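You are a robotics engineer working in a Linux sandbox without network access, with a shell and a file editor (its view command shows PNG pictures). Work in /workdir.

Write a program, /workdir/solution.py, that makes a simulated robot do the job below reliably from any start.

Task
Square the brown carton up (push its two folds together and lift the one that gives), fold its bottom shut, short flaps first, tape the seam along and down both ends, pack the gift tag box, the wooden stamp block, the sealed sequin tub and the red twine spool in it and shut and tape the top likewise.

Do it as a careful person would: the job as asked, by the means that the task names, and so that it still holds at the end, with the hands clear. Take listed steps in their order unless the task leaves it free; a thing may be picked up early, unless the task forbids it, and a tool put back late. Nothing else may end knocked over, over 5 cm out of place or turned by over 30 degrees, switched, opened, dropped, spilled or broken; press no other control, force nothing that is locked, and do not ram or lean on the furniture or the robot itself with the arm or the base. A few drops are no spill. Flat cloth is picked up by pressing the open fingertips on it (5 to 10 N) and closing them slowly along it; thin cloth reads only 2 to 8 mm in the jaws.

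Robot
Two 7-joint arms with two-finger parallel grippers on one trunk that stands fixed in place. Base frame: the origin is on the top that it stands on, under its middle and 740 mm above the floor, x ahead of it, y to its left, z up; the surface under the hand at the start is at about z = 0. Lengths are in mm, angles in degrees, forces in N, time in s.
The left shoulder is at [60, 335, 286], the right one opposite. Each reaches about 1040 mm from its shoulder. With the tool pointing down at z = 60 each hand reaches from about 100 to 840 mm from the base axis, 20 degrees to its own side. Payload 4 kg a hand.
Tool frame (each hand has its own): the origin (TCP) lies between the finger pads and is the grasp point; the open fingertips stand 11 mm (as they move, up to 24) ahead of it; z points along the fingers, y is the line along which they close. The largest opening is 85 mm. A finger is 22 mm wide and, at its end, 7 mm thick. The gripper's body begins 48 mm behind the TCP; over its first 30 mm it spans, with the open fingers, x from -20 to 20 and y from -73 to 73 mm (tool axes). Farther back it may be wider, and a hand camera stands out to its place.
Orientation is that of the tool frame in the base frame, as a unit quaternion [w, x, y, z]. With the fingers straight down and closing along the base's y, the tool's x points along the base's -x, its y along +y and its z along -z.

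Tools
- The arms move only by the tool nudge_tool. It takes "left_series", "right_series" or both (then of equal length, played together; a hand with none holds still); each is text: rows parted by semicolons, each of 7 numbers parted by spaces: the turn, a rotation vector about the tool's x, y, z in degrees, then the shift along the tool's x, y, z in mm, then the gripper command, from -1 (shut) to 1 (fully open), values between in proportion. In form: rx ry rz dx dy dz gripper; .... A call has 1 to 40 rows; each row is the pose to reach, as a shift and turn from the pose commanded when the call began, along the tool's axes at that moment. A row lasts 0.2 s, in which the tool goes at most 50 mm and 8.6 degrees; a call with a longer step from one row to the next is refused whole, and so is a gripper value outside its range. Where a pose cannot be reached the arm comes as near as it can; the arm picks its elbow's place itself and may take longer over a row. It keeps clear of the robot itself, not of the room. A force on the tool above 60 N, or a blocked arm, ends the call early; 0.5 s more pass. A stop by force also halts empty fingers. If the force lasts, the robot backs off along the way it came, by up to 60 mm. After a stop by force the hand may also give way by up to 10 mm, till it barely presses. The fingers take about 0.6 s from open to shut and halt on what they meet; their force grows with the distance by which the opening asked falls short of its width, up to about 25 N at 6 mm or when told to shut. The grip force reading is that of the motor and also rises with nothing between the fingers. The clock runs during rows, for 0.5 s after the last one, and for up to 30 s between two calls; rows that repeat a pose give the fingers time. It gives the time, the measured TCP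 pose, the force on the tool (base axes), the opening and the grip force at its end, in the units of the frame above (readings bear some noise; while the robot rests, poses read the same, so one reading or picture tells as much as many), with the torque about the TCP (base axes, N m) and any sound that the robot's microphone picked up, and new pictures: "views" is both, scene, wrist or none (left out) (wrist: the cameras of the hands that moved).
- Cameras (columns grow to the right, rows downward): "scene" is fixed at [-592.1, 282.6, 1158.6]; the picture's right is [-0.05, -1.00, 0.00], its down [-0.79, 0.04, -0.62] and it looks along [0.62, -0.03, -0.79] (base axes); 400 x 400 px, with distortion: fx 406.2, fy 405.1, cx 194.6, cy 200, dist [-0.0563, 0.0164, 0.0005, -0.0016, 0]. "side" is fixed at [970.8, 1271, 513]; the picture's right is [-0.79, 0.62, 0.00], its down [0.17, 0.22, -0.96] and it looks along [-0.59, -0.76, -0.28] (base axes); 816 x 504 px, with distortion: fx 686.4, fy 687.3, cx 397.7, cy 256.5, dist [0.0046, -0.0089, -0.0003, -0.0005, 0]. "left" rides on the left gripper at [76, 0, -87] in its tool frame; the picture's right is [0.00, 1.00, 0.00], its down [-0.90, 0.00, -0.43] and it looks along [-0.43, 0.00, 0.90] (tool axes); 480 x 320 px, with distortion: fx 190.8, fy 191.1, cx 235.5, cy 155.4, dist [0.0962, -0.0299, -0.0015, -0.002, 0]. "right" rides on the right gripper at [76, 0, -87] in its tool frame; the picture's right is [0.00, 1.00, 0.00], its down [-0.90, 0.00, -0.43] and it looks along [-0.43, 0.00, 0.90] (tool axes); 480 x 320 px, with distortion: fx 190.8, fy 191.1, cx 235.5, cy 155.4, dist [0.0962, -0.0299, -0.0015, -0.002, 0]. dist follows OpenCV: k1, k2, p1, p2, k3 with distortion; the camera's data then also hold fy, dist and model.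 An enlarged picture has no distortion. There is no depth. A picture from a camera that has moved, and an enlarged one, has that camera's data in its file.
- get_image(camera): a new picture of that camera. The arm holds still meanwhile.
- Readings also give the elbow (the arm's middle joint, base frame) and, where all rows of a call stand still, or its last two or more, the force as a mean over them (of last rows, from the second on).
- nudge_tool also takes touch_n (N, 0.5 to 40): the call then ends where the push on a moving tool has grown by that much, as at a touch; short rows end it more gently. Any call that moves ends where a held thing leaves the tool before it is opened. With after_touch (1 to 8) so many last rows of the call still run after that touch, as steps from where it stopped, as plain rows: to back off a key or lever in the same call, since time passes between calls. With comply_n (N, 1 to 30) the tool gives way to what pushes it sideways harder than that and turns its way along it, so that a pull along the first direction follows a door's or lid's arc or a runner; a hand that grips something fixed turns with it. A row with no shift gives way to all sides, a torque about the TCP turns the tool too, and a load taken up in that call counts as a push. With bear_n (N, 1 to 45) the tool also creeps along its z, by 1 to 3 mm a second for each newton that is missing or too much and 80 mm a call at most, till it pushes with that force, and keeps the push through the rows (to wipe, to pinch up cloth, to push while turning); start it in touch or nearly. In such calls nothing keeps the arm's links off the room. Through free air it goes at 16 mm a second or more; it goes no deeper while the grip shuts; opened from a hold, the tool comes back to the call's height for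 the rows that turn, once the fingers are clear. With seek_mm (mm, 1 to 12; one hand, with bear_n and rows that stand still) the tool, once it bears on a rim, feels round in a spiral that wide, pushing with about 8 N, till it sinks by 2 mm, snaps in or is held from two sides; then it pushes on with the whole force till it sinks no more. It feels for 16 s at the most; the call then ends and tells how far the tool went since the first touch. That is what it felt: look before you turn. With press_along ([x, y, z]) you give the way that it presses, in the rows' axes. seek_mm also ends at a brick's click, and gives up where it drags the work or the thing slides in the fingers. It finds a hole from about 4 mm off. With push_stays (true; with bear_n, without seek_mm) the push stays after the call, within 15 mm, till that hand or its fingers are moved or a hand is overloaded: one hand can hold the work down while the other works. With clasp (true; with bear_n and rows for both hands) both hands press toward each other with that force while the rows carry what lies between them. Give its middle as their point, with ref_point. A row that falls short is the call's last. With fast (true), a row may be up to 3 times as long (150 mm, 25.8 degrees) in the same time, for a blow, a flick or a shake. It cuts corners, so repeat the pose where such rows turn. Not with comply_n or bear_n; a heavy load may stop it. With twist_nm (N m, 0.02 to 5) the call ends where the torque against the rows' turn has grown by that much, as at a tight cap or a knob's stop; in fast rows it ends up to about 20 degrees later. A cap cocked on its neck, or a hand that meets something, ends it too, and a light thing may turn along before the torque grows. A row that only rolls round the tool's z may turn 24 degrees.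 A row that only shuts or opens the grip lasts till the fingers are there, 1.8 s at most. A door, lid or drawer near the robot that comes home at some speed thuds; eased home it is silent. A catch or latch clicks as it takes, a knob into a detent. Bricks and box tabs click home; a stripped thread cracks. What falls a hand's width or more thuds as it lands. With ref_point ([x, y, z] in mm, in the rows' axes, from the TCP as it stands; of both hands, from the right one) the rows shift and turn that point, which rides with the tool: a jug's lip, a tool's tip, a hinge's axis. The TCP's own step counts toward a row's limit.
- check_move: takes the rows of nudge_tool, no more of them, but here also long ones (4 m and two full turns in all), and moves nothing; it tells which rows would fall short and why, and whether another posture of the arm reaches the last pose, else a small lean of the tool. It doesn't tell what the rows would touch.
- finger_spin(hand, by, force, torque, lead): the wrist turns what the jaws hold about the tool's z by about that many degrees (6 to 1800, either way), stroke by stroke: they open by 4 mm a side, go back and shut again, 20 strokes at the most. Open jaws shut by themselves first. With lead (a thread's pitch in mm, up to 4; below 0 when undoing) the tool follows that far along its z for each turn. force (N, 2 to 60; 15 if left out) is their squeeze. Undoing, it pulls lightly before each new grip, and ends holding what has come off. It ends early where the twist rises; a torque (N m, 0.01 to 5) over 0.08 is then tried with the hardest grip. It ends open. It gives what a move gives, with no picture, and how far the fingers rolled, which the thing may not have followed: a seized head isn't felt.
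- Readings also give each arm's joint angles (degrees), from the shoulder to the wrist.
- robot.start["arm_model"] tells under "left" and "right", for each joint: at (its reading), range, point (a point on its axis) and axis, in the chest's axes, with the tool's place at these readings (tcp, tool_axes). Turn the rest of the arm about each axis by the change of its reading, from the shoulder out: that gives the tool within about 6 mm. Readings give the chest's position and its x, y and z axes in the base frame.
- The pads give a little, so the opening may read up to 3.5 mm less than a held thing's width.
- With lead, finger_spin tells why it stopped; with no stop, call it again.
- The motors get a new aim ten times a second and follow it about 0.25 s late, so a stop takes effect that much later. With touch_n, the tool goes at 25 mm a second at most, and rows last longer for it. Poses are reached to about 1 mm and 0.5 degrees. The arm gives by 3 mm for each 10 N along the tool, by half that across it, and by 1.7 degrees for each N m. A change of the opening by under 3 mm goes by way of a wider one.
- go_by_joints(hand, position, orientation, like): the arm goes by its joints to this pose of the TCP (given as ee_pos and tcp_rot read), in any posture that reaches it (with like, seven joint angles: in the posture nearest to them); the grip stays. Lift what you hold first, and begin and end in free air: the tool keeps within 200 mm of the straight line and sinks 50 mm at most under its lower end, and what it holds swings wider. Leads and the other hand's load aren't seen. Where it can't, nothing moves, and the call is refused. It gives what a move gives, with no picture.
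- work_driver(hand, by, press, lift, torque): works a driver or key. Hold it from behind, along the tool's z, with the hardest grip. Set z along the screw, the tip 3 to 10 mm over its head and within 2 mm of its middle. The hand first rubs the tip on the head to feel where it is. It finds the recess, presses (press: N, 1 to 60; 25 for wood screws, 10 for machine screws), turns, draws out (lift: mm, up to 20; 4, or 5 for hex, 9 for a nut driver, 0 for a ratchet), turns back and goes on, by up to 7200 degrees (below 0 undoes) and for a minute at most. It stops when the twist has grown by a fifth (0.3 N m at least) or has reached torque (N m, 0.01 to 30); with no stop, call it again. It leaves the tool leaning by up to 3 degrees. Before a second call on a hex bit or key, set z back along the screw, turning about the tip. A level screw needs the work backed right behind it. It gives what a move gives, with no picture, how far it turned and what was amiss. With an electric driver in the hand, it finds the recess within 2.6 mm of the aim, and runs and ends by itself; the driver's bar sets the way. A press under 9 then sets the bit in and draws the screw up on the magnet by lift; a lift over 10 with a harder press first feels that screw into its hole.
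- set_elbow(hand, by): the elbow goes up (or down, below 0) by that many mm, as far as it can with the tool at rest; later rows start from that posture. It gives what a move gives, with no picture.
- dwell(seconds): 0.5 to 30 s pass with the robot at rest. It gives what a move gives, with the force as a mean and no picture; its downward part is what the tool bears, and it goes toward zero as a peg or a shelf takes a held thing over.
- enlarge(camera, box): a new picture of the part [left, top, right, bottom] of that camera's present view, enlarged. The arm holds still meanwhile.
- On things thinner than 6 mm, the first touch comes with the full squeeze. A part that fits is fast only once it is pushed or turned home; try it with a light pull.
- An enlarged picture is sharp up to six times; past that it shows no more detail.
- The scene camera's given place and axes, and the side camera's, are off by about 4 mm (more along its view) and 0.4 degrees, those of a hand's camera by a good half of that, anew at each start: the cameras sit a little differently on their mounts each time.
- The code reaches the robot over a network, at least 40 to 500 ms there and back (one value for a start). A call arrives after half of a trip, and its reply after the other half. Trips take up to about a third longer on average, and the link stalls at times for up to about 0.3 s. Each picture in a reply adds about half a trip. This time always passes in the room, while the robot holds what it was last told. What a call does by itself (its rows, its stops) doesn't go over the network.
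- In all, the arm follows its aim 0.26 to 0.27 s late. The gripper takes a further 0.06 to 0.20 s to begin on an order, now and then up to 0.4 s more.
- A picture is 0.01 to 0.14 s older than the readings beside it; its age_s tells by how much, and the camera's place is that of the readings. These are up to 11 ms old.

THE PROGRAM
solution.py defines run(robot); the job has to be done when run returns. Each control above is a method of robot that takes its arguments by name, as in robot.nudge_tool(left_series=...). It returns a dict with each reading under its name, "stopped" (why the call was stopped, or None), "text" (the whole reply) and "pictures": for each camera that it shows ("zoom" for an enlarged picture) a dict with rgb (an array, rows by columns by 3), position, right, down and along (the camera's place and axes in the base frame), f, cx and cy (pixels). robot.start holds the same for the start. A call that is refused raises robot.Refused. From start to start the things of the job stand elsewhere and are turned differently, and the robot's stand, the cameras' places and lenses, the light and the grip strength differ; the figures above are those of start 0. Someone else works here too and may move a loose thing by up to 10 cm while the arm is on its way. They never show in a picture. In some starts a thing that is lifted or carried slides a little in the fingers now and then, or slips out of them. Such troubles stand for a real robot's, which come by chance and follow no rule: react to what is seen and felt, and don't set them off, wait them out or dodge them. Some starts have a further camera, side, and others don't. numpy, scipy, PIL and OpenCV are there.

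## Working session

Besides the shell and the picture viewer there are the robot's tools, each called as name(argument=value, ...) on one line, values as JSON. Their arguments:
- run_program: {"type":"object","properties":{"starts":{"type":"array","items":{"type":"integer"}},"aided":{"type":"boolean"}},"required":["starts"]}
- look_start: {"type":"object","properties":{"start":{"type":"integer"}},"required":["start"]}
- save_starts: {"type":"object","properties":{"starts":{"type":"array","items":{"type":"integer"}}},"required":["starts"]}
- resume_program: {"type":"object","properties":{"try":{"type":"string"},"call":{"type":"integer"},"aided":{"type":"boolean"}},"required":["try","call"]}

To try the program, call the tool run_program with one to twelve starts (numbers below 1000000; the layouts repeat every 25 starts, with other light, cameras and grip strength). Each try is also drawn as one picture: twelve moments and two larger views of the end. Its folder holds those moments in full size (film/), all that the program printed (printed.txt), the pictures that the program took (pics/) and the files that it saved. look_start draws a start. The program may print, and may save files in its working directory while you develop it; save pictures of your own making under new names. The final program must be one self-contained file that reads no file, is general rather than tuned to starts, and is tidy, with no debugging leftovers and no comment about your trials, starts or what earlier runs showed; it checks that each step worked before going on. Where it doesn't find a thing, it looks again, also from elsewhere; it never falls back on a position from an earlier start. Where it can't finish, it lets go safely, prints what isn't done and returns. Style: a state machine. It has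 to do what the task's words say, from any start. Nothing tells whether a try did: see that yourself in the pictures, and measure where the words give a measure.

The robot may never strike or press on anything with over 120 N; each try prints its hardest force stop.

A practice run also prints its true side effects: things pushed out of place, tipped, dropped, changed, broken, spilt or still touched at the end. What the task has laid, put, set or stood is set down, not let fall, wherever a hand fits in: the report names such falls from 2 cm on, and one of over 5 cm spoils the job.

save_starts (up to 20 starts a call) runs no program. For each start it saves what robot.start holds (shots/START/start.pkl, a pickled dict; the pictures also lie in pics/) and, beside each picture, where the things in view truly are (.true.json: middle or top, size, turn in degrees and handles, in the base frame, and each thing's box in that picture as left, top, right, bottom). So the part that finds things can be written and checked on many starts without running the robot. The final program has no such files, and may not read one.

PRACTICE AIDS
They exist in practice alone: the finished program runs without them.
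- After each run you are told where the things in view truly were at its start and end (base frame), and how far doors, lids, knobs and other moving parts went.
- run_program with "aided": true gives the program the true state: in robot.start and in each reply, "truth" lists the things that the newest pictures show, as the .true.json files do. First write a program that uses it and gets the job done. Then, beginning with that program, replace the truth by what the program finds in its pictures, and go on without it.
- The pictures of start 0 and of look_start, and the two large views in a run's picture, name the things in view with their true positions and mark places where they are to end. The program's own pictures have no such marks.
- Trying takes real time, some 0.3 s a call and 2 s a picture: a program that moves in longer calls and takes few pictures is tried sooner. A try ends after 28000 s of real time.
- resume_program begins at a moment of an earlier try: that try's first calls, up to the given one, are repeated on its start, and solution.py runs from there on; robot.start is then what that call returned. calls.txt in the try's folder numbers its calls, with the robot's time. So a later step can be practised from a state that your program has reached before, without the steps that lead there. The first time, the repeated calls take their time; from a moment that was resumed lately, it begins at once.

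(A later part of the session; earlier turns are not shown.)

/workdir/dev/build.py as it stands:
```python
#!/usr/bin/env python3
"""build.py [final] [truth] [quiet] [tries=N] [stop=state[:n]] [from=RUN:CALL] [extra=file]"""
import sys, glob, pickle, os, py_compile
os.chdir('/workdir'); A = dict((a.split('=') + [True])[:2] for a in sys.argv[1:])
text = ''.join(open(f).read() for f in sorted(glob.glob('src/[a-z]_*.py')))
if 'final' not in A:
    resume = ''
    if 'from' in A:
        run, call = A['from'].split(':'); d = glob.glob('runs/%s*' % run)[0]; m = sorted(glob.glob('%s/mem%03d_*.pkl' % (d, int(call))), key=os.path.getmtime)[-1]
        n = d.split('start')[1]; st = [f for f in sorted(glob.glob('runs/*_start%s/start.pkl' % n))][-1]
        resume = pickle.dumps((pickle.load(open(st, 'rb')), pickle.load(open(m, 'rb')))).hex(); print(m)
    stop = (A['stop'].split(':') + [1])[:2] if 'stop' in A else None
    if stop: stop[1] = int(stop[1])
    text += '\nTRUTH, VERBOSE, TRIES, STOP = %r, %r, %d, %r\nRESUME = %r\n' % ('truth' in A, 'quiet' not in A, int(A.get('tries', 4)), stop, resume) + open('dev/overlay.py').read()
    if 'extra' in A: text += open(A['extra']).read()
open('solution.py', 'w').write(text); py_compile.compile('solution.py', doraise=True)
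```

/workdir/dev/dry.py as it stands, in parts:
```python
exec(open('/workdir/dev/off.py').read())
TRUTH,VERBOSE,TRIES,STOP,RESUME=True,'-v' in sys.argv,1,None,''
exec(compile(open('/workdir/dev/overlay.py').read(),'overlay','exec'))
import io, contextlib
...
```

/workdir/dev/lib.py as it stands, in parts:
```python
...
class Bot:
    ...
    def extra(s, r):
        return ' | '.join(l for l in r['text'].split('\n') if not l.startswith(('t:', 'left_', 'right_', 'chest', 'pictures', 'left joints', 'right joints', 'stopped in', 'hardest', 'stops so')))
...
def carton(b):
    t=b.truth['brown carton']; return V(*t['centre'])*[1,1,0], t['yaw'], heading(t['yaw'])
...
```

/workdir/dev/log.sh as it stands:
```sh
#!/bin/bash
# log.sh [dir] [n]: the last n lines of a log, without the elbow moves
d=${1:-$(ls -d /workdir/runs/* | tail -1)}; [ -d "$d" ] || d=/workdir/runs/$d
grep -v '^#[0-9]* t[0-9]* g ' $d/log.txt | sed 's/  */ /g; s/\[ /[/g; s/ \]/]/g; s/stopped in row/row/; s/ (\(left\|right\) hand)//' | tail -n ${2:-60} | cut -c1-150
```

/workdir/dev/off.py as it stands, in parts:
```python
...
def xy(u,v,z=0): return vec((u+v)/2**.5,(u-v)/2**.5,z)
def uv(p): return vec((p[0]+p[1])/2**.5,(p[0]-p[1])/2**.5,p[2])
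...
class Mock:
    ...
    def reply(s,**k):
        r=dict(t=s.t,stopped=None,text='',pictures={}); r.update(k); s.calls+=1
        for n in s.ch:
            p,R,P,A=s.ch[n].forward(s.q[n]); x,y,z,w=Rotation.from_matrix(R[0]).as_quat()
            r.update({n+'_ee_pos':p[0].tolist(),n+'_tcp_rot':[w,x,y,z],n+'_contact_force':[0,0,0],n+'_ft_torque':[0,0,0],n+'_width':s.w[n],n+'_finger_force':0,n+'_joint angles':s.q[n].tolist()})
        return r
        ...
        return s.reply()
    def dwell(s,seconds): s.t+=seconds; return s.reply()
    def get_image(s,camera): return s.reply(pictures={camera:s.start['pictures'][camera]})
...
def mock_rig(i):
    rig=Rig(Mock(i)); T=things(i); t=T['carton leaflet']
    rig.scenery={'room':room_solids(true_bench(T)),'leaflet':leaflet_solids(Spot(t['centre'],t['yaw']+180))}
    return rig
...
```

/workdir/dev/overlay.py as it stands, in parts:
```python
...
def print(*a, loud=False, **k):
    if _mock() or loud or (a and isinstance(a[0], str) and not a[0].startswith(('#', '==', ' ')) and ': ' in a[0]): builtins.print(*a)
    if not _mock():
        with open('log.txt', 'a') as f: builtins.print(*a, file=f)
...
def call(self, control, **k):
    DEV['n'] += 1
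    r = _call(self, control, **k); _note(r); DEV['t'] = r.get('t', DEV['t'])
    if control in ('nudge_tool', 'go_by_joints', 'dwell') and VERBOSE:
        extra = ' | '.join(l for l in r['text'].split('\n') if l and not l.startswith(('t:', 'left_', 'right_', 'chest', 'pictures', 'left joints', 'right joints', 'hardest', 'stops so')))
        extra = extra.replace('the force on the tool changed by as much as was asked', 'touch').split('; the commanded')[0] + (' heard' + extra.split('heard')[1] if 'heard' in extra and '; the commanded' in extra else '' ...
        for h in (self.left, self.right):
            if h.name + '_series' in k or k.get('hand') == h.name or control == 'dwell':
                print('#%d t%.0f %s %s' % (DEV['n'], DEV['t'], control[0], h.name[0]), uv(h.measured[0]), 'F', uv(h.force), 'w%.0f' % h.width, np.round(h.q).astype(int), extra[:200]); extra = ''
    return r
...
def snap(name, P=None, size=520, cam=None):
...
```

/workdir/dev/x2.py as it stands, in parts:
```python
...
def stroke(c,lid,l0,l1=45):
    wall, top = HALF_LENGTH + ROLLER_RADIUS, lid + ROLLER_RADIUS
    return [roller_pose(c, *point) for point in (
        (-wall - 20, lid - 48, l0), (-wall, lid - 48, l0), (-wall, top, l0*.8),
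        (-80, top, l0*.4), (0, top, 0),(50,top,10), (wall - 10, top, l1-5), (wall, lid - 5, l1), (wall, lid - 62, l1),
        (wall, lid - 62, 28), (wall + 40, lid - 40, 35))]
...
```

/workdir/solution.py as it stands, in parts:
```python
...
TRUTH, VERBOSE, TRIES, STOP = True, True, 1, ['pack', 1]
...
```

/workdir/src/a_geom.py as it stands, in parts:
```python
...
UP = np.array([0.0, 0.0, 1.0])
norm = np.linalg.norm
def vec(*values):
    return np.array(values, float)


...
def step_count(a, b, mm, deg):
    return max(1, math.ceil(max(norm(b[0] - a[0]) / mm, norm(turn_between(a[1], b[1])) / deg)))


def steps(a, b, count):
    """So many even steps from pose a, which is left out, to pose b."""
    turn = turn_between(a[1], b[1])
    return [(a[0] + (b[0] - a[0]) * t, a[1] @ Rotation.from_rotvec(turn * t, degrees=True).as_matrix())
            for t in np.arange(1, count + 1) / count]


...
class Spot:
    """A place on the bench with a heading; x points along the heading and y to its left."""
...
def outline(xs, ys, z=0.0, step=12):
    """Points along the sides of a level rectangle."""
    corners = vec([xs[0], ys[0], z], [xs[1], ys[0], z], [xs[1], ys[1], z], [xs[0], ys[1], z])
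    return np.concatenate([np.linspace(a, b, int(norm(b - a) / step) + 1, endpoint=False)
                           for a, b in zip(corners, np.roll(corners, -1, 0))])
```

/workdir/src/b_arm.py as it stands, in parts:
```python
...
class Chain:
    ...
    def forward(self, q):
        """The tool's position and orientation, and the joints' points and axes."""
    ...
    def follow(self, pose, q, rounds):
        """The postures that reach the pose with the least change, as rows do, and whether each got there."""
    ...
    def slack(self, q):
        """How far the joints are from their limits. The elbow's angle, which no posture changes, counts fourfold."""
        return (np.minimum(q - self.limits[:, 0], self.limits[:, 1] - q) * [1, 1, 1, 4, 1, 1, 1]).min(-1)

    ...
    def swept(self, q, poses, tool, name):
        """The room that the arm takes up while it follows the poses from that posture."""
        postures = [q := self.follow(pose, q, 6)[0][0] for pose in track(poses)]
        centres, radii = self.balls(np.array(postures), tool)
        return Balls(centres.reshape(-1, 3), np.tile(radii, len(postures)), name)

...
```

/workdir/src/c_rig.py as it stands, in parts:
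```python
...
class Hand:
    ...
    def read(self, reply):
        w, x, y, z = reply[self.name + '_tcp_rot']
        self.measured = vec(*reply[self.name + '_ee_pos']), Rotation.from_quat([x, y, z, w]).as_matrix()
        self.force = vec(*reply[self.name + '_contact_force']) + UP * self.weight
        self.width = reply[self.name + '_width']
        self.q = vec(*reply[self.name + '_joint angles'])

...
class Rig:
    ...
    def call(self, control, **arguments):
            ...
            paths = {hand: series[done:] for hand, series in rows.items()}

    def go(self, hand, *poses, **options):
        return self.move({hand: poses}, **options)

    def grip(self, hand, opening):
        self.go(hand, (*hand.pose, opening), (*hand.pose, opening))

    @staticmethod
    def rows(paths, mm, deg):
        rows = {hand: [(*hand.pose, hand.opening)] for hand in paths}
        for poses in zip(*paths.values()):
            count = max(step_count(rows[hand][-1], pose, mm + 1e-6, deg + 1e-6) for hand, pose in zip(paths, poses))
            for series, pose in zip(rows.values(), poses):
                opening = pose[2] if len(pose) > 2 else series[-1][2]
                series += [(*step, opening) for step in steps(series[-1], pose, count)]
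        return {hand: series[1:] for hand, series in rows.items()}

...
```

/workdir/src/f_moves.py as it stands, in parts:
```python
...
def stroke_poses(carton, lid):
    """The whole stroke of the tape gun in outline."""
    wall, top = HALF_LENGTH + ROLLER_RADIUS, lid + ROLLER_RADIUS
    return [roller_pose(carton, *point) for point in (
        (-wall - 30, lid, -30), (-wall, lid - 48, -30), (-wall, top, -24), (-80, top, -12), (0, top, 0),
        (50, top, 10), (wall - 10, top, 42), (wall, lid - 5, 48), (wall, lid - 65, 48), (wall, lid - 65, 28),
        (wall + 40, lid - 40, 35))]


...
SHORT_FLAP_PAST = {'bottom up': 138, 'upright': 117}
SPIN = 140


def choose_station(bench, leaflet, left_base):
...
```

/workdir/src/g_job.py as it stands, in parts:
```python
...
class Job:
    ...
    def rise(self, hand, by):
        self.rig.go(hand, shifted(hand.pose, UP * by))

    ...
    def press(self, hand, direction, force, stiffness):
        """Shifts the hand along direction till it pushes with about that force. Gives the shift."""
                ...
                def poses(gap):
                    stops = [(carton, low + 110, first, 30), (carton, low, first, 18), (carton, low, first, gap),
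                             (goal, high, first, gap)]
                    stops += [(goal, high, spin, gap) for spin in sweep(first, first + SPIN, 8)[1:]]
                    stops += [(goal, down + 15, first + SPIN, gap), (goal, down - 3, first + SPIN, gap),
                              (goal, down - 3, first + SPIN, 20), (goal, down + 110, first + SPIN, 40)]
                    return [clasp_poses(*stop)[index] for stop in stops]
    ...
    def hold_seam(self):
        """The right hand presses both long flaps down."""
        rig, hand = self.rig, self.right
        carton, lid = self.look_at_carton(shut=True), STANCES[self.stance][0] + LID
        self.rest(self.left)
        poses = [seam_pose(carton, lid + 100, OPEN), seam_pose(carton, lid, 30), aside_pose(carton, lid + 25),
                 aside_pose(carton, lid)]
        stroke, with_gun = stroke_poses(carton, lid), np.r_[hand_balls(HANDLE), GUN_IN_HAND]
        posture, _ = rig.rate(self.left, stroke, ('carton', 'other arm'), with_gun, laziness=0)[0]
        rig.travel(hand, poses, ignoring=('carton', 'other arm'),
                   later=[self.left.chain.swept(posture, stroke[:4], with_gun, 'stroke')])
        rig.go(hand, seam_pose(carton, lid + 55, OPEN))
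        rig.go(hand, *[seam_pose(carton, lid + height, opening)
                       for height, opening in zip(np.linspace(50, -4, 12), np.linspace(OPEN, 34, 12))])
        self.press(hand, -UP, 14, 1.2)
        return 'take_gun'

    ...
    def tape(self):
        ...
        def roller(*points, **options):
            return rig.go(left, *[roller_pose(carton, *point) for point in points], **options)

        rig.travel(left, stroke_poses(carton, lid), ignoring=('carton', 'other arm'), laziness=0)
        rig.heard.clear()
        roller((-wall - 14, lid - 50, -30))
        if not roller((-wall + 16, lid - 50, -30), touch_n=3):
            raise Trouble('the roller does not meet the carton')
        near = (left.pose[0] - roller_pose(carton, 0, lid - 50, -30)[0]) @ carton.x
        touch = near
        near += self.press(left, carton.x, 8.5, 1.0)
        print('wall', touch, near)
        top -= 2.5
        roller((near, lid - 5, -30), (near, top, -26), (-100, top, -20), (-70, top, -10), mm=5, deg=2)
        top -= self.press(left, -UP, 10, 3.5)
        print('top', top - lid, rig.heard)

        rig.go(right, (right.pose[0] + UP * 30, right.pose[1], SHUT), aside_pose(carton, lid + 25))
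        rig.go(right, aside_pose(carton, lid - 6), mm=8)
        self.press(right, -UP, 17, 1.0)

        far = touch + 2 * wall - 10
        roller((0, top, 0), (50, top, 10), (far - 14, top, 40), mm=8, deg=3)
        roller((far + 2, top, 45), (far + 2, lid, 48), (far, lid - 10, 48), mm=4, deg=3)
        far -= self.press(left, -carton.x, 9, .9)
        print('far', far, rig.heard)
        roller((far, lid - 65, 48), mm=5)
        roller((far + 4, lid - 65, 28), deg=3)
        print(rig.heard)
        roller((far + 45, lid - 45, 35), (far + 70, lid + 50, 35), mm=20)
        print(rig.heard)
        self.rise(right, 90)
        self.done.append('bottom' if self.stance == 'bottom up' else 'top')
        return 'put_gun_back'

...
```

resume_program(try="054_start13", call=160, aided=true)

```text
start 13: the program ran to its end; ended at 459 s after 55 calls; force stops 0; side effects: order tray was pushed out of place; tape gun is still touched; picture: runs/056_start13/film.png
truly, at the start (base frame, mm): brown carton middle [113.0, 198.0, 2.0], turned -135.0 degrees; gift tag box middle [307.0, 579.0, 20.0], turned 48.0 degrees; brown carton inside top [82.0, 230.0, 79.0], turned -135.0 degrees; wooden stamp block middle [396.0, 427.0, 16.0], turned 41.0 degrees; sealed sequin tub middle [458.0, 497.0, 29.0], turned 45.0 degrees; red twine spool middle [375.0, 526.0, 34.0], turned -135.0 degrees; carton leaflet middle [325.0, -14.0, 133.0], turned -135.0 degrees; order tray middle [371.0, 515.0, 5.0], turned 45.0 degrees
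truly, at the end (base frame, mm): brown carton middle [311.0, 348.0, 127.0], turned -136.0 degrees; gift tag box middle [350.0, 621.0, 20.0], turned 48.0 degrees; wooden stamp block middle [438.0, 469.0, 16.0], turned 41.0 degrees; sealed sequin tub middle [500.0, 538.0, 29.0], turned 45.0 degrees; red twine spool middle [417.0, 568.0, 34.0], turned -135.0 degrees; brown carton back bottom flap middle [395.0, 259.0, 199.0], turned to 55.4 degrees (shut 90.0, open 0.0); teal tape gun middle [437.0, 363.0, 364.0], turned -138.0 degrees; brown carton left bottom flap middle [417.0, 344.0, 175.0], turned to 87.1 degrees (shut 90.0, open 0.0); brown carton front bottom flap middle [327.0, 332.0, 207.0], turned to 37.4 degrees (shut 90.0, open 0.0); brown carton back wall middle [417.0, 237.0, 127.0], turned to 90.5 degrees (shut 90.0, open 0.0); brown carton right bottom flap middle [311.0, 241.0, 175.0], turned to 87.6 degrees (shut 90.0, open 0.0); brown carton left wall middle [445.0, 370.0, 127.0], turned to 89.5 degrees (shut 90.0, open 0.0); brown carton right wall middle [284.0, 215.0, 127.0], turned to 89.5 degrees (shut 90.0, open 0.0); brown carton back top flap middle [417.0, 237.0, 38.0], turned to 0.8 degrees (shut 90.0, open 0.0); brown carton left top flap middle [445.0, 370.0, 42.0], turned to 0.0 degrees (shut 90.0, open 0.0); brown carton right top flap middle [284.0, 215.0, 42.0], turned to -0.0 degrees (shut 90.0, open 0.0)
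truly, parts that move: brown carton left bottom flap turns from 90 (shut) to 0 (open) degrees: 0 at the start, 0 to 134.4 on the way, 87.1 at the end; brown carton right bottom flap turns from 90 (shut) to 0 (open) degrees: 0.1 at the start, 0.1 to 135.1 on the way, 87.6 at the end; brown carton right wall turns from 90 (shut) to 0 (open) degrees: 93.4 at the start, 87.4 to 93.4 on the way, 89.5 at the end; brown carton left wall turns from 90 (shut) to 0 (open) degrees: 93.4 at the start, 87.4 to 93.4 on the way, 89.5 at the end; brown carton front bottom flap turns from 90 (shut) to 0 (open) degrees: 0.1 at the start, 0.1 to 90.3 on the way, 37.4 at the end; brown carton back bottom flap turns from 90 (shut) to 0 (open) degrees: 0 at the start, -0.3 to 90.4 on the way, 55.4 at the end; brown carton right top flap turns from 90 (shut) to 0 (open) degrees: -0 at the start, -0 to -0 on the way, -0 at the end; brown carton left top flap turns from 90 (shut) to 0 (open) degrees: 0 at the start, 0 to 0 on the way, 0 at the end
tape: the left hand meets nothing to press on
== over at call 215, t 459 tape
```

```bash
cd /workdir; dev/log.sh 056_start13 90; grep -A40 "== take_gun" /tmp/d1.txt | cut -c1-160
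```

```text
== hold_seam at call 160, t 0
#161 t340 n r [126.8 27.6 310.7] F [-0.6 0.1 -0.7] w0 [-34 -48 -68 100 133 -84 102] 
#163 t344 n l [396.5 37.3 382.7] F [-0.2 0.5 0.9] w85 [-82 17 -119 98 15 90 -83] 
 truth: carton [421, -31, 127] yaw -138 tilt 90, back B=53.1, front B=52.8, left B=87.6, left wall=90.5, right B=87.6
#165 t346 n l [646. 43.8 342.2] F [0.1 0.4 0.2] w85 [-53 46 -79 66 29 104 -61] 
#167 t350 n l [707.4 26.2 310.2] F [0.2 0.8 -0.2] w85 [-41 41 -43 57 16 102 -40] 
#169 t353 n r [188.7 -9.8 327.9] F [0.4 -0.4 0.] w85 [-43 -39 -85 90 136 -78 79] 
#170 t355 n r [216.9 -30. 339.2] F [0.6 -0.6 0.] w85 [-48 -40 -86 85 132 -79 73] 
#172 t357 n r [275.8 -59. 365.5] F [-0.6 0.4 0.5] w85 [-60 -39 -96 74 128 -80 58] 
#174 t361 n r [482. 52.5 295.7] F [0.6 0.7 0.8] w85 [-113 -58 -117 29 110 -99 26] 
#176 t364 n r [481.8 52. 250.1] F [0.4 -0.6 1.3] w85 [-114 -55 -139 39 129 -87 29] 
#177 t368 n r [480.8 57.2 207.4] F [1. -0.1 6.7] w33 [-112 -55 -139 46 128 -80 33] 
#178 t370 n r [481.3 57.8 206.3] F [-0.9 1.2 12.] w34 [-112 -55 -139 47 128 -80 33] 
== take_gun at call 178, t 370
#179 t378 n l [-165.9 -135.3 215.8] F [0.4 -0.4 0.1] w52 [16 -74 -83 95 -31 68 -61] 
#182 t382 n l [-167.1 -104.7 140.9] F [0.5 -0.4 0.2] w52 [12 -72 -99 100 -26 52 -72] 
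#183 t383 n l [-166.6 -103.8 56.1] F [-0.1 -0.4 -0.2] w52 [11 -80 -106 101 -32 46 -75] 
#184 t385 n l [-166.8 -104.6 31.5] F [0.5 0.4 0.7] w52 [10 -82 -108 100 -33 45 -76] 
#185 t386 n l [-166.5 -104.6 31.3] F [-0.3 -0.4 0.9] w23 [10 -82 -108 101 -33 45 -76] 
#186 t390 n l [-167.4 -104.9 191.2] F [-0.8 1.6 0.] w23 [13 -67 -95 99 -22 56 -69] 
== tape at call 186, t 390
#187 t396 n l [25.8 -92.3 361.2] F [-0.2 -0.1 -0.7] w23 [24 -54 -40 113 -32 82 -132] 
#189 t400 n l [134.5 28.7 342.4] F [-0.2 -0.1 0.2] w23 [-25 -85 -22 123 -44 90 -128] 
#191 t403 n l [148.8 30.5 293.5] F [0.3 0.3 0.6] w23 [-14 -83 -35 130 -42 74 -138] 
#192 t405 n l [160.4 31.2 293.9] F [-0.9 0.1 -0.1] w23 [-14 -82 -34 132 -42 72 -136] heard: rip | row 1: touch heard: rip | stopped in row 1 (left han
#193 t407 n l [165.5 30.5 293.7] F [-4.2 -0.8 0.2] w23 [-13 -81 -34 133 -42 71 -135] 
#194 t408 n l [168.9 30.5 294.] F [-5.2 0. 1.2] w23 [-13 -80 -33 134 -42 71 -135] 
#195 t410 n l [172.5 31.1 294.5] F [-6.4 0.4 0.9] w23 [-13 -79 -33 134 -42 70 -134] 
#196 t412 n l [174.9 31.6 294.3] F [-6.6 0.3 0.6] w23 [-13 -79 -33 134 -42 70 -134] 
#197 t413 n l [175.6 31.3 294.3] F [-6.8 -0.7 1.7] w23 [-13 -79 -32 135 -42 70 -134] 
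wall -125.45075643070047 -107.91333721880873
#198 t421 n l [279.1 35.1 387.6] F [-4.5 -0.4 3.3] w23 [-9 -48 -8 128 -33 68 -123] heard: rip
#199 t422 n l [279. 34.8 387.4] F [-5.4 -0.8 6.3] w23 [-9 -48 -8 128 -33 68 -123] 
#200 t424 n l [279.2 35.4 387.2] F [-6.2 -1.6 8.8] w23 [-9 -48 -8 128 -33 68 -123] 
top 5.528571428571439 ['rip', 'rip']
#201 t426 n r [480.7 117.8 241.9] F [-0.6 -1. 0.3] w0 [-127 -57 -149 34 130 -94 94] 
#202 t428 n r [479.9 113.6 208.8] F [-1.7 -0.3 11.3] w0 [-125 -59 -148 38 128 -91 97] 
#203 t430 n r [480. 112.9 204.7] F [-1.8 -0.6 12.5] w0 [-125 -59 -148 38 128 -90 97] 
#204 t432 n r [479.8 113. 204.5] F [-1.8 -0.6 19.1] w0 [-125 -58 -147 39 128 -90 98] 
#205 t440 n l [584.4 50.6 377.9] F [0. 1.1 11.9] w23 [-14 25 38 88 -51 110 -91] heard: snap
#206 t442 n l [622.7 52.7 367.2] F [-0.8 0.9 2.7] w23 [-23 32 28 79 -52 114 -98] 
#207 t446 n l [661.3 54.7 341.9] F [2.7 0.8 18.5] w23 [-40 43 0 67 -47 112 -113] 
#208 t448 n l [655.8 54.3 342.] F [1.8 0.3 18.6] w23 [-40 42 0 68 -47 112 -112] 
#209 t450 n l [649.5 53.5 341.5] F [1.8 1.4 20.1] w23 [-40 42 0 70 -47 111 -111] 
#210 t451 n l [643.4 53.8 341.5] F [1.8 0.6 18.1] w23 [-40 41 0 72 -46 111 -111] 
#211 t453 n l [637.7 53.7 341.5] F [2.3 1.6 18.7] w23 [-40 40 0 73 -46 110 -110] 
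#212 t454 n l [631.8 53. 341.4] F [1.4 0.4 19.9] w23 [-40 39 0 75 -46 110 -110] 
#213 t456 n l [626.1 52.8 341.5] F [1.6 1.6 20.1] w23 [-40 38 0 76 -46 109 -109] 
tape: the left hand meets nothing to press on
#214 t458 n l [625.2 53.2 394.] F [0.4 0.8 0.] w23 [-39 34 1 72 -47 112 -114] 
#215 t459 n r [480.3 114.8 250.5] F [0.3 0.3 -0.5] w0 [-127 -59 -146 29 126 -98 92] 
Given up. Done: []
== over at call 215, t 459 tape
== take_gun at call 126, t 260
#127 t269 n l [-166.6 -134.2  221. ] F [0. 0. 0.] w52 [ 13 -88 -65  95 -48  80 -46] 
#128 t271 g l [-166.9 -134.4  221. ] F [0. 0. 0.] w52 [ 16 -73 -84  95 -30  67 -62] 
#130 t272 n l [-166.9 -104.4  141. ] F [0. 0. 0.] w52 [ 13 -79 -91 100 -36  57 -62] 
#131 t273 n l [-166.9 -104.4   56. ] F [0. 0. 0.] w52 [ 12 -86 -98 101 -43  52 -66] 
#132 t274 n l [-166.5 -104.1   38.4] F [0. 0. 0.] w52 [ 12 -88 -99 101 -44  52 -67] 
#133 t275 n l [-166.5 -104.1   38.4] F [0. 0. 0.] w0 [ 12 -88 -99 101 -44  52 -67] 
#134 t278 n l [-166.6 -104.2  191. ] F [0.  0.  4.3] w0 [ 14 -74 -87  99 -32  61 -61] 
== tape at call 134, t 278
#135 t283 n l [131.7  24.8 343.6] F [0.  0.  4.3] w0 [ -10  -76  -38  120  -33   75 -151] 
#136 t285 g l [131.2  24.9 343.6] F [0.  0.  4.3] w0 [  -5  -72  -43  120  -29   71 -159] 
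#137 t286 n l [147.2  24.9 293.6] F [0.  0.  4.3] w0 [  -4  -75  -46  129  -33   65 -157] 
#138 t287 n l [162.1  24.7 293.1] F [0.  0.  4.3] w0 [  -4  -74  -45  131  -32   63 -155] 
wall -121.99999999999997 -121.99999999999997
#139 t296 n l [278.1  24.7 387. ] F [0.  0.  4.3] w0 [   6  -49   -9  127  -21   62 -143] 
top 8.5 []
#140 t298 n r [481.6  93.5 231.5] F [0. 0. 0.] w0 [-128  -59 -159   29  137  -94   91] 
#141 t300 n r [481.7  93.1 200.4] F [0. 0. 0.] w0 [-127  -60 -159   34  137  -89   94] 
short by 20 mm and 0 degrees left[  1.  31.  70.  92. -56. 121. -79.]
#142 t308 n l [586.3  24.4 376. ] F [0.  0.  4.3] w0 [  1  31  70  92 -56 121 -79] short by 20 mm and 0 degrees left[  1.  31.  70.  92. -56. 121. -79.]
tape: a pose is out of reach
Given up. Done: []
== over at call 142, t 308 tape
12 cpu 7 flat [416.8  -1.1] 45.0 tray shift 276 []
```

View /workdir/runs/056_start13/film.png

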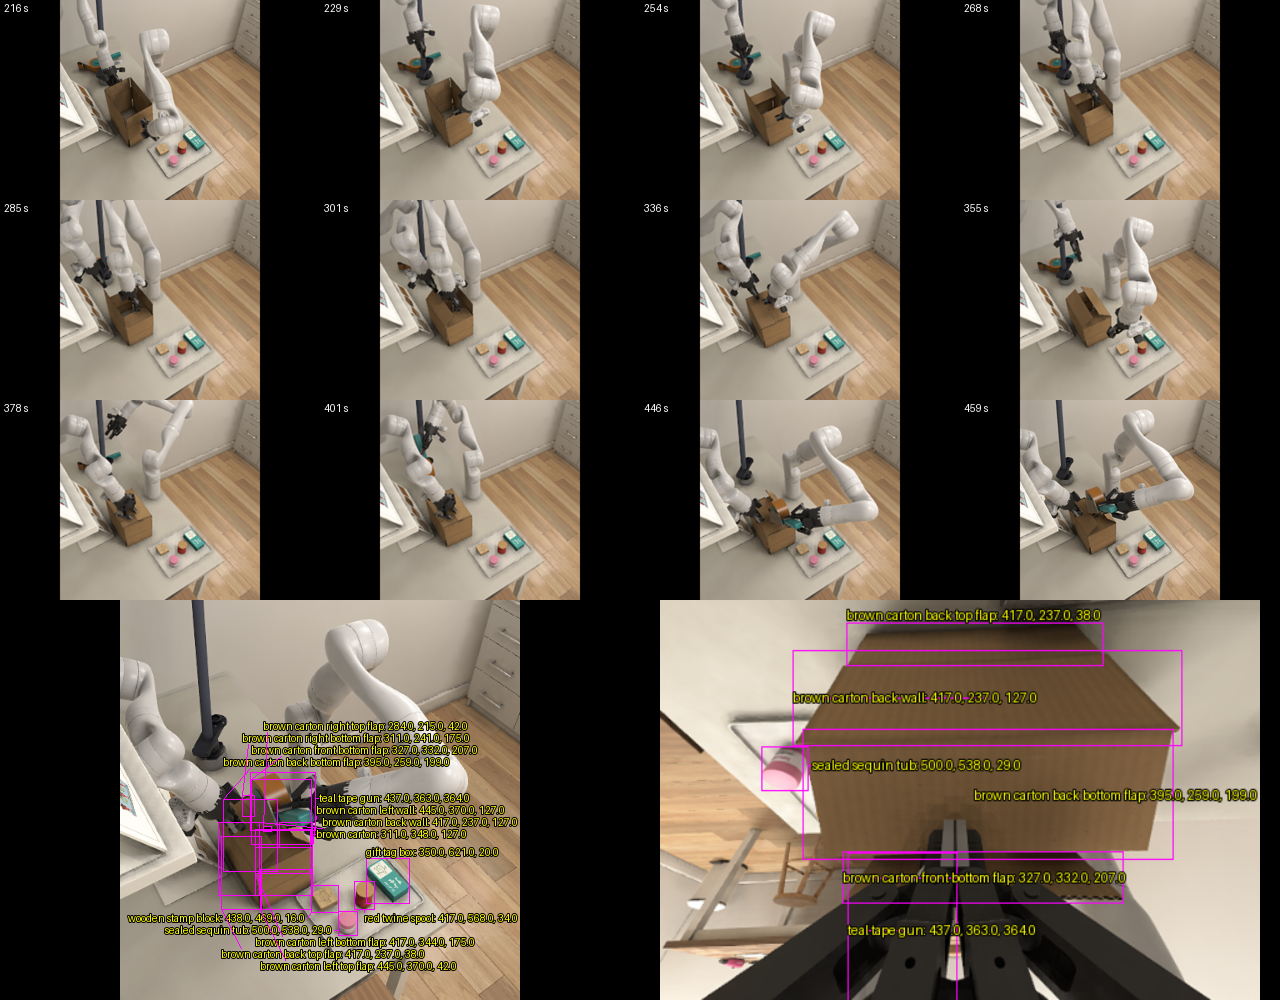

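```bash
cd /workdir; for r in 037 038 039 040 041 042; do echo "--- $r"; grep -n "right" runs/${r}_start13/printed.txt | tail -8 | cut -c1-170; done; tail -30 runs/042_start13/printed.txt | cut -c1-170
```

```text
--- 037
2:posture right [ -91.  -47. -117.   64.  118.  -69.   49.] score 60 78 mast ball 9 joint room 48
3:#147 t262 travelled right [332.6 320.6 295. ] [ -90.  -49. -113.   64.  114.  -71.   49.] margin 22 score 60
5:    brown carton [235, 338, 127] yaw -136 tilt 90, back B=45.5, front B=46, left B=92.5, left wall=88.2, right B=91.9
--- 038
2:#157 t285 l [107.5 121.2 406. ] err 8.0/3.8 F [-15.4  16.9 -10.3] w 22.7 q [ -15  -70  -11  120  -37   89 -136]  the right forearm leant on something, up to 30 N
3:#158 t286 jump l [109.1 121.2 404.9] q [  -1  -66  -19  120  -31   79 -150]  the right forearm leant on something, up to 28 N
6:    brown carton [244, 339, 126] yaw -137 tilt 90, back B=85.4, back T=3.2, front B=86.2, left B=92.5, left wall=87.4, right B=91.9, right wall=87.4
7:    brown carton [244, 339, 126] yaw -137 tilt 90, back B=85.4, back T=3.2, front B=86.2, left B=92.5, left wall=87.4, right B=91.9, right wall=87.4
8:#161 t289 l [134.2 135.1 318. ] err 1.9/3.7 F [-0.3  1.  -4.8] w 22.7 q [  -3  -64  -24  133  -32   71 -145]  the right forearm leant on something, up to 32 N
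--- 039
4:    brown carton [243, 342, 126] yaw -135 tilt 90, back B=89.4, front B=89.6, left B=92.5, left wall=87.5, right B=91.8, right wall=87.5
6:    brown carton [242, 341, 126] yaw -135 tilt 90, back B=90.3, front B=90.3, left B=92.5, left wall=87.5, right B=91.8, right wall=87.5
10:    brown carton [242, 341, 126] yaw -135 tilt 90, back B=88.1, front B=88, left B=92.4, left wall=87.4, right B=91.8, right wall=87.4
12:    brown carton [242, 341, 127] yaw -135 tilt 90, back B=88.1, front B=88, left B=92.4, left wall=87.4, right B=91.8, right wall=87.4
14:    brown carton [241, 341, 127] yaw -135 tilt 90, back B=88.1, front B=88, left B=92.4, left wall=87.4, right B=91.8, right wall=87.4
16:    brown carton [241, 341, 127] yaw -135 tilt 90, back B=88.1, front B=87.9, left B=92.4, left wall=87.4, right B=91.8, right wall=87.4
--- 040
2:    brown carton [241, 341, 127] yaw -135 tilt 90, back B=88.1, front B=87.9, left B=92.4, left wall=87.4, right B=91.8, right wall=87.4
4:    brown carton [241, 341, 127] yaw -135 tilt 90, back B=88.1, front B=87.9, left B=92.4, left wall=87.4, right B=91.8, right wall=87.4
5:posture right [ -23.  -72. -107.  135.  158.   21.  120.] score -37 -37 mast ball 18 joint room 10
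12:    w.travel(R_,p,R); b.pic('right','a4'); b.zoom_at('right',C-s*112+UP*165,140,'a5')
--- 041
15:    brown carton [241, 343, 126] yaw -135 tilt 90, back B=88.3, front B=88.1, left B=92.4, left wall=87.5, right B=91.8, right wall=87.5
18:    brown carton [241, 343, 126] yaw -135 tilt 90, back B=88.4, front B=88.1, left B=92.4, left wall=87.5, right B=91.8, right wall=87.5
23:    brown carton [241, 343, 126] yaw -135 tilt 90, back B=88.4, front B=88.1, left B=92.4, left wall=87.5, right B=91.8, right wall=87.5
26:    brown carton [241, 343, 126] yaw -135 tilt 90, back B=88.4, front B=88.1, left B=92.4, left wall=87.5, right B=91.8, right wall=87.5
29:    brown carton [241, 343, 126] yaw -135 tilt 90, back B=88.4, front B=88.1, left B=92.4, left wall=87.5, right B=91.8, right wall=87.5
32:    brown carton [241, 342, 126] yaw -134 tilt 90, back B=88.4, front B=88.1, left B=92.4, left wall=87.5, right B=91.8, right wall=87.5
--- 042
30:    brown carton [239, 340, 126] yaw -134 tilt 90, back B=88.5, front B=88, front T=1.8, left B=92.4, left wall=87.6, right wall=87.6
#196 t349 l [423.9 417.9 329.5] err 5.8/2.0 F [ 0.4 -0.1 -4.1] w 22.1 q [  82  -38   98  101   -7   70 -121]  
#197 t351 l [483.9 478.7 319.9] err 1.3/0.8 F [ 0.2  0.3 -3.7] w 22.1 q [ 106  -58  115   69   -7   97 -138]  
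     roller a 142.9 side -0.3 z 167.3 T [ 2.3 -2.2  0.1]
#198 t353 l [471.3 467.  318.5] err 0.9/0.4 F [ 0.1 -0.4 -3.3] w 22.1 q [ 104  -57  114   73   -8   95 -138]  
     roller a 122.7 side -0.3 z 168.4 T [ 2.  -2.2 -0.1]
#199 t354 l [470.9 466.  319.1] err 1.6/0.1 F [ 1.1  1.  -4.1] w 22.1 q [ 104  -57  114   74   -8   94 -137]  
     roller a 122.5 side 0.1 z 168.4 T [ 4.2 -4.3  0.4]
#200 t355 l [469.7 465.3 319. ] err 2.3/0.5 F [ 3.   3.2 -3.8] w 22.1 q [ 103  -56  114   74   -8   94 -137]  
     roller a 122.6 side -0.3 z 167.0 T [ 5.4 -5.8 -0.1]
#201 t356 l [469.1 464.3 319.8] err 3.3/0.9 F [ 3.   3.  -3.1] w 22.1 q [ 103  -56  114   75   -8   94 -137]  heard: rip
     roller a 122.5 side -0.2 z 167.0 T [ 6.7 -6.9  0. ]
#202 t357 l [467.7 463.7 319.8] err 3.9/1.5 F [ 4.3  3.1 -4.7] w 22.1 q [ 102  -56  114   76   -8   93 -137]  
     roller a 122.5 side 0.0 z 165.8 T [ 8.1 -9.4  0.3]
#203 t358 l [467.9 464.  309. ] err 4.1/1.2 F [ 4.3  4.4 -3.1] w 22.1 q [ 103  -57  114   76   -7   92 -136]  heard: rip
     roller a 122.1 side -0.4 z 155.7 T [ 7.9 -8.  -0.5]
#204 t359 l [467.9 463.8 299.5] err 4.0/1.3 F [ 5.4  3.5 -4.2] w 22.1 q [ 102  -57  114   77   -7   91 -135]  
     roller a 122.3 side -0.1 z 145.9 T [ 8.1 -8.7  0. ]
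#205 t360 l [467.9 463.7 289.9] err 4.0/1.3 F [ 4.9  4.5 -4. ] w 22.1 q [ 102  -58  115   78   -6   90 -135]  heard: rip
     roller a 122.2 side 0.0 z 136.3 T [ 7.9 -8.2 -0.2]
#206 t362 l [468.  463.5 280.2] err 4.0/1.2 F [ 4.7  4.9 -3.4] w 22.1 q [ 103  -59  115   78   -6   89 -134]  
     roller a 121.8 side -0.0 z 126.9 T [ 8.2 -8.1 -0.5]
#207 t363 l [467.6 463.5 269.6] err 3.6/1.3 F [ 5.5  4.1 -2.7] w 22.1 q [ 102  -59  116   79   -5   88 -134]  
     roller a 121.9 side -0.1 z 116.0 T [ 8.2 -8.6  0. ]
#208 t364 l [467.5 463.5 259.7] err 3.6/1.3 F [ 4.2  4.1 -3.3] w 22.1 q [ 102  -60  116   80   -5   87 -133]  
     roller a 121.8 side -0.1 z 106.1 T [ 7.8 -8.4 -0.2]
#209 t366 l [447.7 444.  284.6] err 7.3/1.4 F [6.6 8.  0.2] w 22.1 q [  95  -51  110   90   -4   78 -128]  
     roller a 128.5 side -0.4 z 108.4 T [ 6.2 -4.6 -2.6]
#210 t367 l [473.4 468.5 302.9] err 1.4/0.7 F [-1.1  0.2 -5. ] w 22.1 q [ 100  -53  112   80   -4   86 -131]  
#211 t368 l [494.4 489.5 374.1] err 0.3/0.6 F [ 0.   0.2 -4.5] w 22.1 q [ 105  -52  111   64   -6   98 -136]  heard: snap
    brown carton [239, 340, 126] yaw -134 tilt 90, back B=88.5, front B=88, front T=1.8, left B=92.4, left wall=87.6, right wall=87.6
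```

```bash
cd /workdir; python3 - <<'EOF'
s=open('dev/overlay.py').read()
s=s.replace("if control in ('nudge_tool', 'go_by_joints', 'dwell') and VERBOSE:","if control in ('nudge_tool', 'go_by_joints', 'dwell', 'set_elbow') and VERBOSE:")
s=s.replace("np.round(h.q).astype(int), extra[:200]); extra = ''","np.round(h.q).astype(int), 'oF %s' % uv(o.force) if norm((o := self.left if h is self.right else self.right).force) > 2.5 and o.name + '_series' not in k else '', extra[:200]); extra = ''")
open('dev/overlay.py','w').write(s)
s=open('dev/off.py').read()
s=s.replace("    def dwell(s","""    def set_elbow(s,hand,by):
        ch=s.ch[hand]; p,R,P,A=ch.forward(s.q[hand]); pose=(p[0],R[0]); z=P[0,3,2]+by
        for _ in range(60):
            _,_,P,A=ch.forward(s.q[hand]); J=np.c_[np.cross(A[0],pose[0]-P[0])/300,A[0]].T; n=np.linalg.svd(J)[2][-1]*2
            c=[ch.follow(pose,s.q[hand]+k*n,3)[0][0] for k in (1,-1,0)]; s.q[hand]=min(c,key=lambda q:abs(ch.forward(q)[2][0,3,2]-z)+1e3*(ch.slack(q)<0))
        return s.reply()
    def dwell(s""")
open('dev/off.py','w').write(s)
EOF
cat > dev/x4.py <<'EOF'
exec(open('/workdir/dev/off.py').read())
def run_(h,q,poses):
    Q=[]
    for p in [s for a,b in zip(poses,poses[1:]) for s in steps(a,b,step_count(a,b,8,3))]: q,_=h.chain.follow(p,q,6); Q.append(q[0])
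    return np.array(Q)
c=Spot(xy(420,24),45)
rig=mock_rig(13); L=rig.left; m=rig.robot
for lid in (180,109):
  P=stroke_poses(c,lid)
  for q0 in ([5,-68,-48,121,-22,68,-170],[-5,-72,-42,121,-29,71,-158],[-15,-80,-33,122,-40,80,-140],[-25,-85,-22,123,-44,90,-128]):
    q=L.chain.follow(P[0],vec(*q0),20)[0][0]; Q=run_(L,q,P[:5]); out='%d %s mid %s el %s'%(lid,q.round(),Q[-1].round(),uv(L.chain.forward(Q[-1])[2][0,3]).round())
    print(out)
    for by in (0,-30,-60,-90):
        m.q['left']=Q[-1].copy(); m.set_elbow('left',by); q=m.q['left']; R=run_(L,q,P[4:]); print('     ',by,q.round(),uv(L.chain.forward(q)[2][0,3]).round(),'end',R[-1].round(),'max',np.abs(R).max(0).round())
EOF
python3 dev/x4.py
```

```text
180 [   2.  -66.  -48.  121.  -21.   66. -169.] mid [  29.  -38.   23.  123.  -11.   60. -139.] el [ 212. -438.  621.]
      0 [  29.  -38.   23.  123.  -11.   60. -139.] [ 212. -438.  621.] end [ 102.  -50.  112.   77.   -6.   86. -130.] max [107.  59. 117. 122.  18.  96. 138.]
      -30 [  51.  -44.   25.  123.    6.   59. -163.] [ 314. -479.  590.] end [ 100.  -62.   91.   77.   12.   87. -147.] max [104.  70.  96. 122.  13.  95. 162.]
      -60 [  61.  -47.   25.  123.   15.   61. -175.] [ 368. -484.  573.] end [ 101.  -68.   81.   77.   21.   89. -155.] max [105.  76.  87. 122.  22.  96. 174.]
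      -90 [  61.  -47.   25.  123.   15.   61. -175.] [ 368. -484.  573.] end [ 101.  -68.   81.   77.   21.   89. -155.] max [105.  76.  87. 122.  22.  96. 174.]
180 [  -5.  -72.  -42.  121.  -29.   71. -158.] mid [  17.  -35.   20.  123.  -19.   63. -128.] el [ 170. -404.  633.]
      0 [  17.  -35.   20.  123.  -19.   63. -128.] [ 170. -404.  633.] end [-12.  46.  64.  77. -66. 127. -81.] max [ 41.  55.  89. 122.  70. 136. 126.]
      -30 [  43.  -41.   25.  123.   -1.   59. -153.] [ 272. -468.  603.] end [ 100.  -57.   99.   77.    5.   86. -141.] max [105.  66. 104. 122.   5.  95. 152.]
      -60 [  61.  -47.   25.  123.   15.   61. -174.] [ 366. -484.  574.] end [ 101.  -68.   82.   77.   20.   89. -155.] max [105.  76.  87. 122.  22.  96. 173.]
      -90 [  61.  -47.   25.  123.   15.   61. -174.] [ 366. -484.  574.] end [ 101.  -68.   82.   77.   20.   89. -155.] max [105.  76.  87. 122.  22.  96. 173.]
180 [ -16.  -81.  -31.  121.  -38.   82. -142.] mid [  -3.  -31.   14.  123.  -29.   69. -113.] el [ 119. -342.  646.]
      0 [  -3.  -31.   14.  123.  -29.   69. -113.] [ 119. -342.  646.] end [-20.  39.  44.  76. -58. 116. -87.] max [ 24.  49.  46. 122.  61. 126. 112.]
      -30 [  34.  -39.   24.  123.   -8.   60. -143.] [ 229. -448.  616.] end [ 102.  -52.  108.   77.   -2.   86. -133.] max [106.  61. 113. 122.  13.  95. 142.]
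      -60 [  54.  -45.   25.  123.    9.   60. -166.] [ 329. -482.  585.] end [ 100.  -64.   88.   77.   14.   87. -149.] max [104.  72.  94. 122.  16.  95. 165.]
      -90 [  61.  -47.   25.  123.   14.   61. -174.] [ 365. -484.  574.] end [ 101.  -68.   82.   77.   20.   89. -154.] max [105.  76.  87. 122.  22.  96. 173.]
180 [ -26.  -86.  -21.  121.  -42.   92. -131.] mid [ -19.  -29.    8.  122.  -35.   75. -103.] el [  93. -286.  653.]
      0 [ -19.  -29.    8.  122.  -35.   75. -103.] [  93. -286.  653.] end [-29.  36.  26.  76. -51. 109. -93.] max [ 32.  46.  27. 122.  54. 119. 103.]
      -30 [  27.  -37.   23.  123.  -13.   61. -137.] [ 205. -433.  623.] end [ 103.  -49.  114.   77.   -7.   86. -129.] max [107.  58. 119. 122.  20.  96. 137.]
      -60 [  50.  -44.   25.  123.    5.   59. -161.] [ 305. -477.  593.] end [ 100.  -61.   93.   77.   11.   86. -146.] max [104.  69.  98. 122.  11.  95. 160.]
      -90 [  59.  -46.   25.  123.   13.   61. -171.] [ 352. -484.  578.] end [ 100.  -66.   84.   77.   18.   88. -153.] max [104.  74.  90. 122.  20.  96. 170.]
109 [   1.  -71.  -56.  129.  -29.   59. -170.] mid [  31.  -37.   28.  135.  -12.   48. -133.] el [ 222. -438.  622.]
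      0 [  31.  -37.   28.  135.  -12.   48. -133.] [ 222. -438.  622.] end [ 102.  -55.  115.   83.   -2.   78. -126.] max [107.  64. 120. 134.  14.  89. 133.]
      -30 [  49.  -44.   30.  135.    5.   47. -156.] [ 300. -478.  593.] end [  99.  -65.   98.   83.   13.   79. -141.] max [104.  73. 104. 135.  14.  89. 155.]
      -60 [  61.  -49.   30.  135.   18.   49. -174.] [ 368. -491.  566.] end [  99.  -73.   86.   83.   24.   82. -151.] max [103.  81.  92. 134.  27.  90. 173.]
      -90 [  61.  -49.   30.  135.   18.   49. -174.] [ 368. -491.  566.] end [  99.  -73.   86.   83.   24.   82. -151.] max [103.  81.  92. 134.  27.  90. 173.]
109 [  -4.  -78.  -49.  129.  -36.   66. -159.] mid [  19.  -34.   25.  135.  -21.   51. -120.] el [ 180. -403.  637.]
      0 [  19.  -34.   25.  135.  -21.   51. -120.] [ 180. -403.  637.] end [ 106.  -49.  127.   83.  -11.   80. -118.] max [110.  60. 131. 134.  33.  91. 126.]
      -30 [  41.  -41.   30.  135.   -2.   47. -146.] [ 265. -463.  606.] end [ 100.  -60.  105.   83.    6.   78. -134.] max [105.  69. 111. 135.   7.  88. 145.]
      -60 [  57.  -47.   30.  135.   14.   48. -168.] [ 344. -488.  576.] end [  99.  -70.   90.   83.   20.   81. -148.] max [103.  78.  96. 134.  23.  90. 167.]
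      -90 [  61.  -49.   30.  135.   19.   50. -175.] [ 371. -491.  565.] end [ 100.  -73.   86.   83.   25.   82. -152.] max [103.  81.  91. 134.  28.  91. 174.]
109 [ -15.  -89.  -36.  129.  -44.   79. -143.] mid [  -2.  -29.   17.  135.  -32.   58. -103.] el [ 130. -335.  653.]
      0 [  -2.  -29.   17.  135.  -32.   58. -103.] [ 130. -335.  653.] end [-20.  44.  42.  83. -58. 109. -79.] max [ 24.  55.  46. 134.  59. 120. 102.]
      -30 [  30.  -37.   28.  135.  -13.   48. -131.] [ 217. -435.  624.] end [ 103.  -54.  116.   83.   -3.   78. -125.] max [107.  64. 122. 134.  16.  89. 132.]
      -60 [  48.  -43.   30.  135.    5.   47. -156.] [ 299. -477.  593.] end [  99.  -65.   98.   83.   12.   79. -140.] max [104.  73. 104. 135.  14.  89. 155.]
      -90 [  61.  -49.   30.  135.   18.   49. -174.] [ 367. -491.  567.] end [  99.  -73.   86.   83.   24.   82. -151.] max [103.  81.  92. 134.  27.  90. 173.]
109 [ -25.  -95.  -25.  130.  -47.   91. -132.] mid [-19. -27.   9. 135. -38.  65. -92.] el [ 105. -279.  660.]
      0 [-19. -27.   9. 135. -38.  65. -92.] [ 105. -279.  660.] end [-30.  40.  24.  82. -50. 101. -85.] max [ 32.  51.  25. 134.  52. 112.  95.]
      -30 [  25.  -36.   27.  135.  -16.   49. -126.] [ 200. -422.  630.] end [ 104.  -52.  121.   83.   -7.   79. -122.] max [109.  62. 126. 134.  22.  90. 129.]
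      -60 [  45.  -42.   30.  135.    1.   46. -150.] [ 280. -470.  601.] end [ 100.  -62.  102.   83.    9.   79. -137.] max [104.  71. 108. 135.  10.  88. 149.]
      -90 [  53.  -45.   30.  135.   10.   47. -163.] [ 324. -484.  583.] end [  99.  -68.   94.   83.   17.   80. -145.] max [103.  76.  99. 134.  19.  89. 162.]
```

```bash
cd /workdir; python3 - <<'EOF'
s=open('src/g_job.py').read()
s=s.replace("self.press(hand, -UP, 14, 1.2)","self.press(hand, -UP, 27, 3)")
s=s.replace('''        near += self.press(left, carton.x, 8.5, 1.0)
        print('wall', touch, near)
        top -= 2.5
        roller((near, lid - 5, -30), (near, top, -26), (-100, top, -20), (-70, top, -10), mm=5, deg=2)
        top -= self.press(left, -UP, 10, 3.5)
''','''        near += self.press(left, carton.x, 8, .8)
        print('wall', touch, near)
        roller((near, lid - 5, -30), (near, top, -26), (touch + 18, top, -22), mm=5, deg=2)
        top -= self.press(left, -UP, 10, 3.5)
        roller((-65, top, -10), mm=5, deg=2)
''')
s=s.replace("self.press(right, -UP, 17, 1.0)","self.press(right, -UP, 24, 3)")
s=s.replace('''        roller((0, top, 0), (50, top, 10), (far - 14, top, 40), mm=8, deg=3)
''','''        roller((0, top, 0), mm=8, deg=3)
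        rig.elbow_to(left, STROKE_ELBOW)
        roller((50, top, 10), (far - 14, top, 40), mm=8, deg=3)
''')
s=s.replace("self.left.chain.swept(posture, stroke[:4], with_gun, 'stroke')","self.left.chain.swept(posture, stroke[:-1], with_gun, 'stroke')")
s=s.replace("        self.rise(right, 90)\n        self.done","        snap('taped')\n        self.rise(right, 90)\n        self.done")
open('src/g_job.py','w').write(s)
s=open('src/f_moves.py').read()
s=s.replace('''    """The whole stroke of the tape gun in outline."""''','''    """The first half of the tape gun's stroke in outline."""''')
s=s.replace('''(-80, top, -12), (0, top, 0),
        (50, top, 10), (wall - 10, top, 42), (wall, lid - 5, 48), (wall, lid - 65, 48), (wall, lid - 65, 28),
        (wall + 40, lid - 40, 35))]''','''(-65, top, -10), (0, top, 0))]''')
s=s.replace("SPIN = 140\n","SPIN = 140\nSTROKE_ELBOW = 606\n")
open('src/f_moves.py','w').write(s)
s=open('src/c_rig.py').read()
s=s.replace('''    @staticmethod
    def rows''','''    def elbow_to(self, hand, height):
        self.call('set_elbow', hand=hand.name, by=float(height - hand.chain.forward(hand.q)[2][0, 3, 2]))

    @staticmethod
    def rows''')
open('src/c_rig.py','w').write(s)
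EOF
python3 dev/build.py truth tries=1 stop=pack from=054_start13:160; (timeout 500 python3 dev/dry.py 12 2 24 5 > /tmp/d1.txt 2>&1 &) ; sleep 1
```

```text
runs/054_start13/mem160_hold_seam.pkl
```

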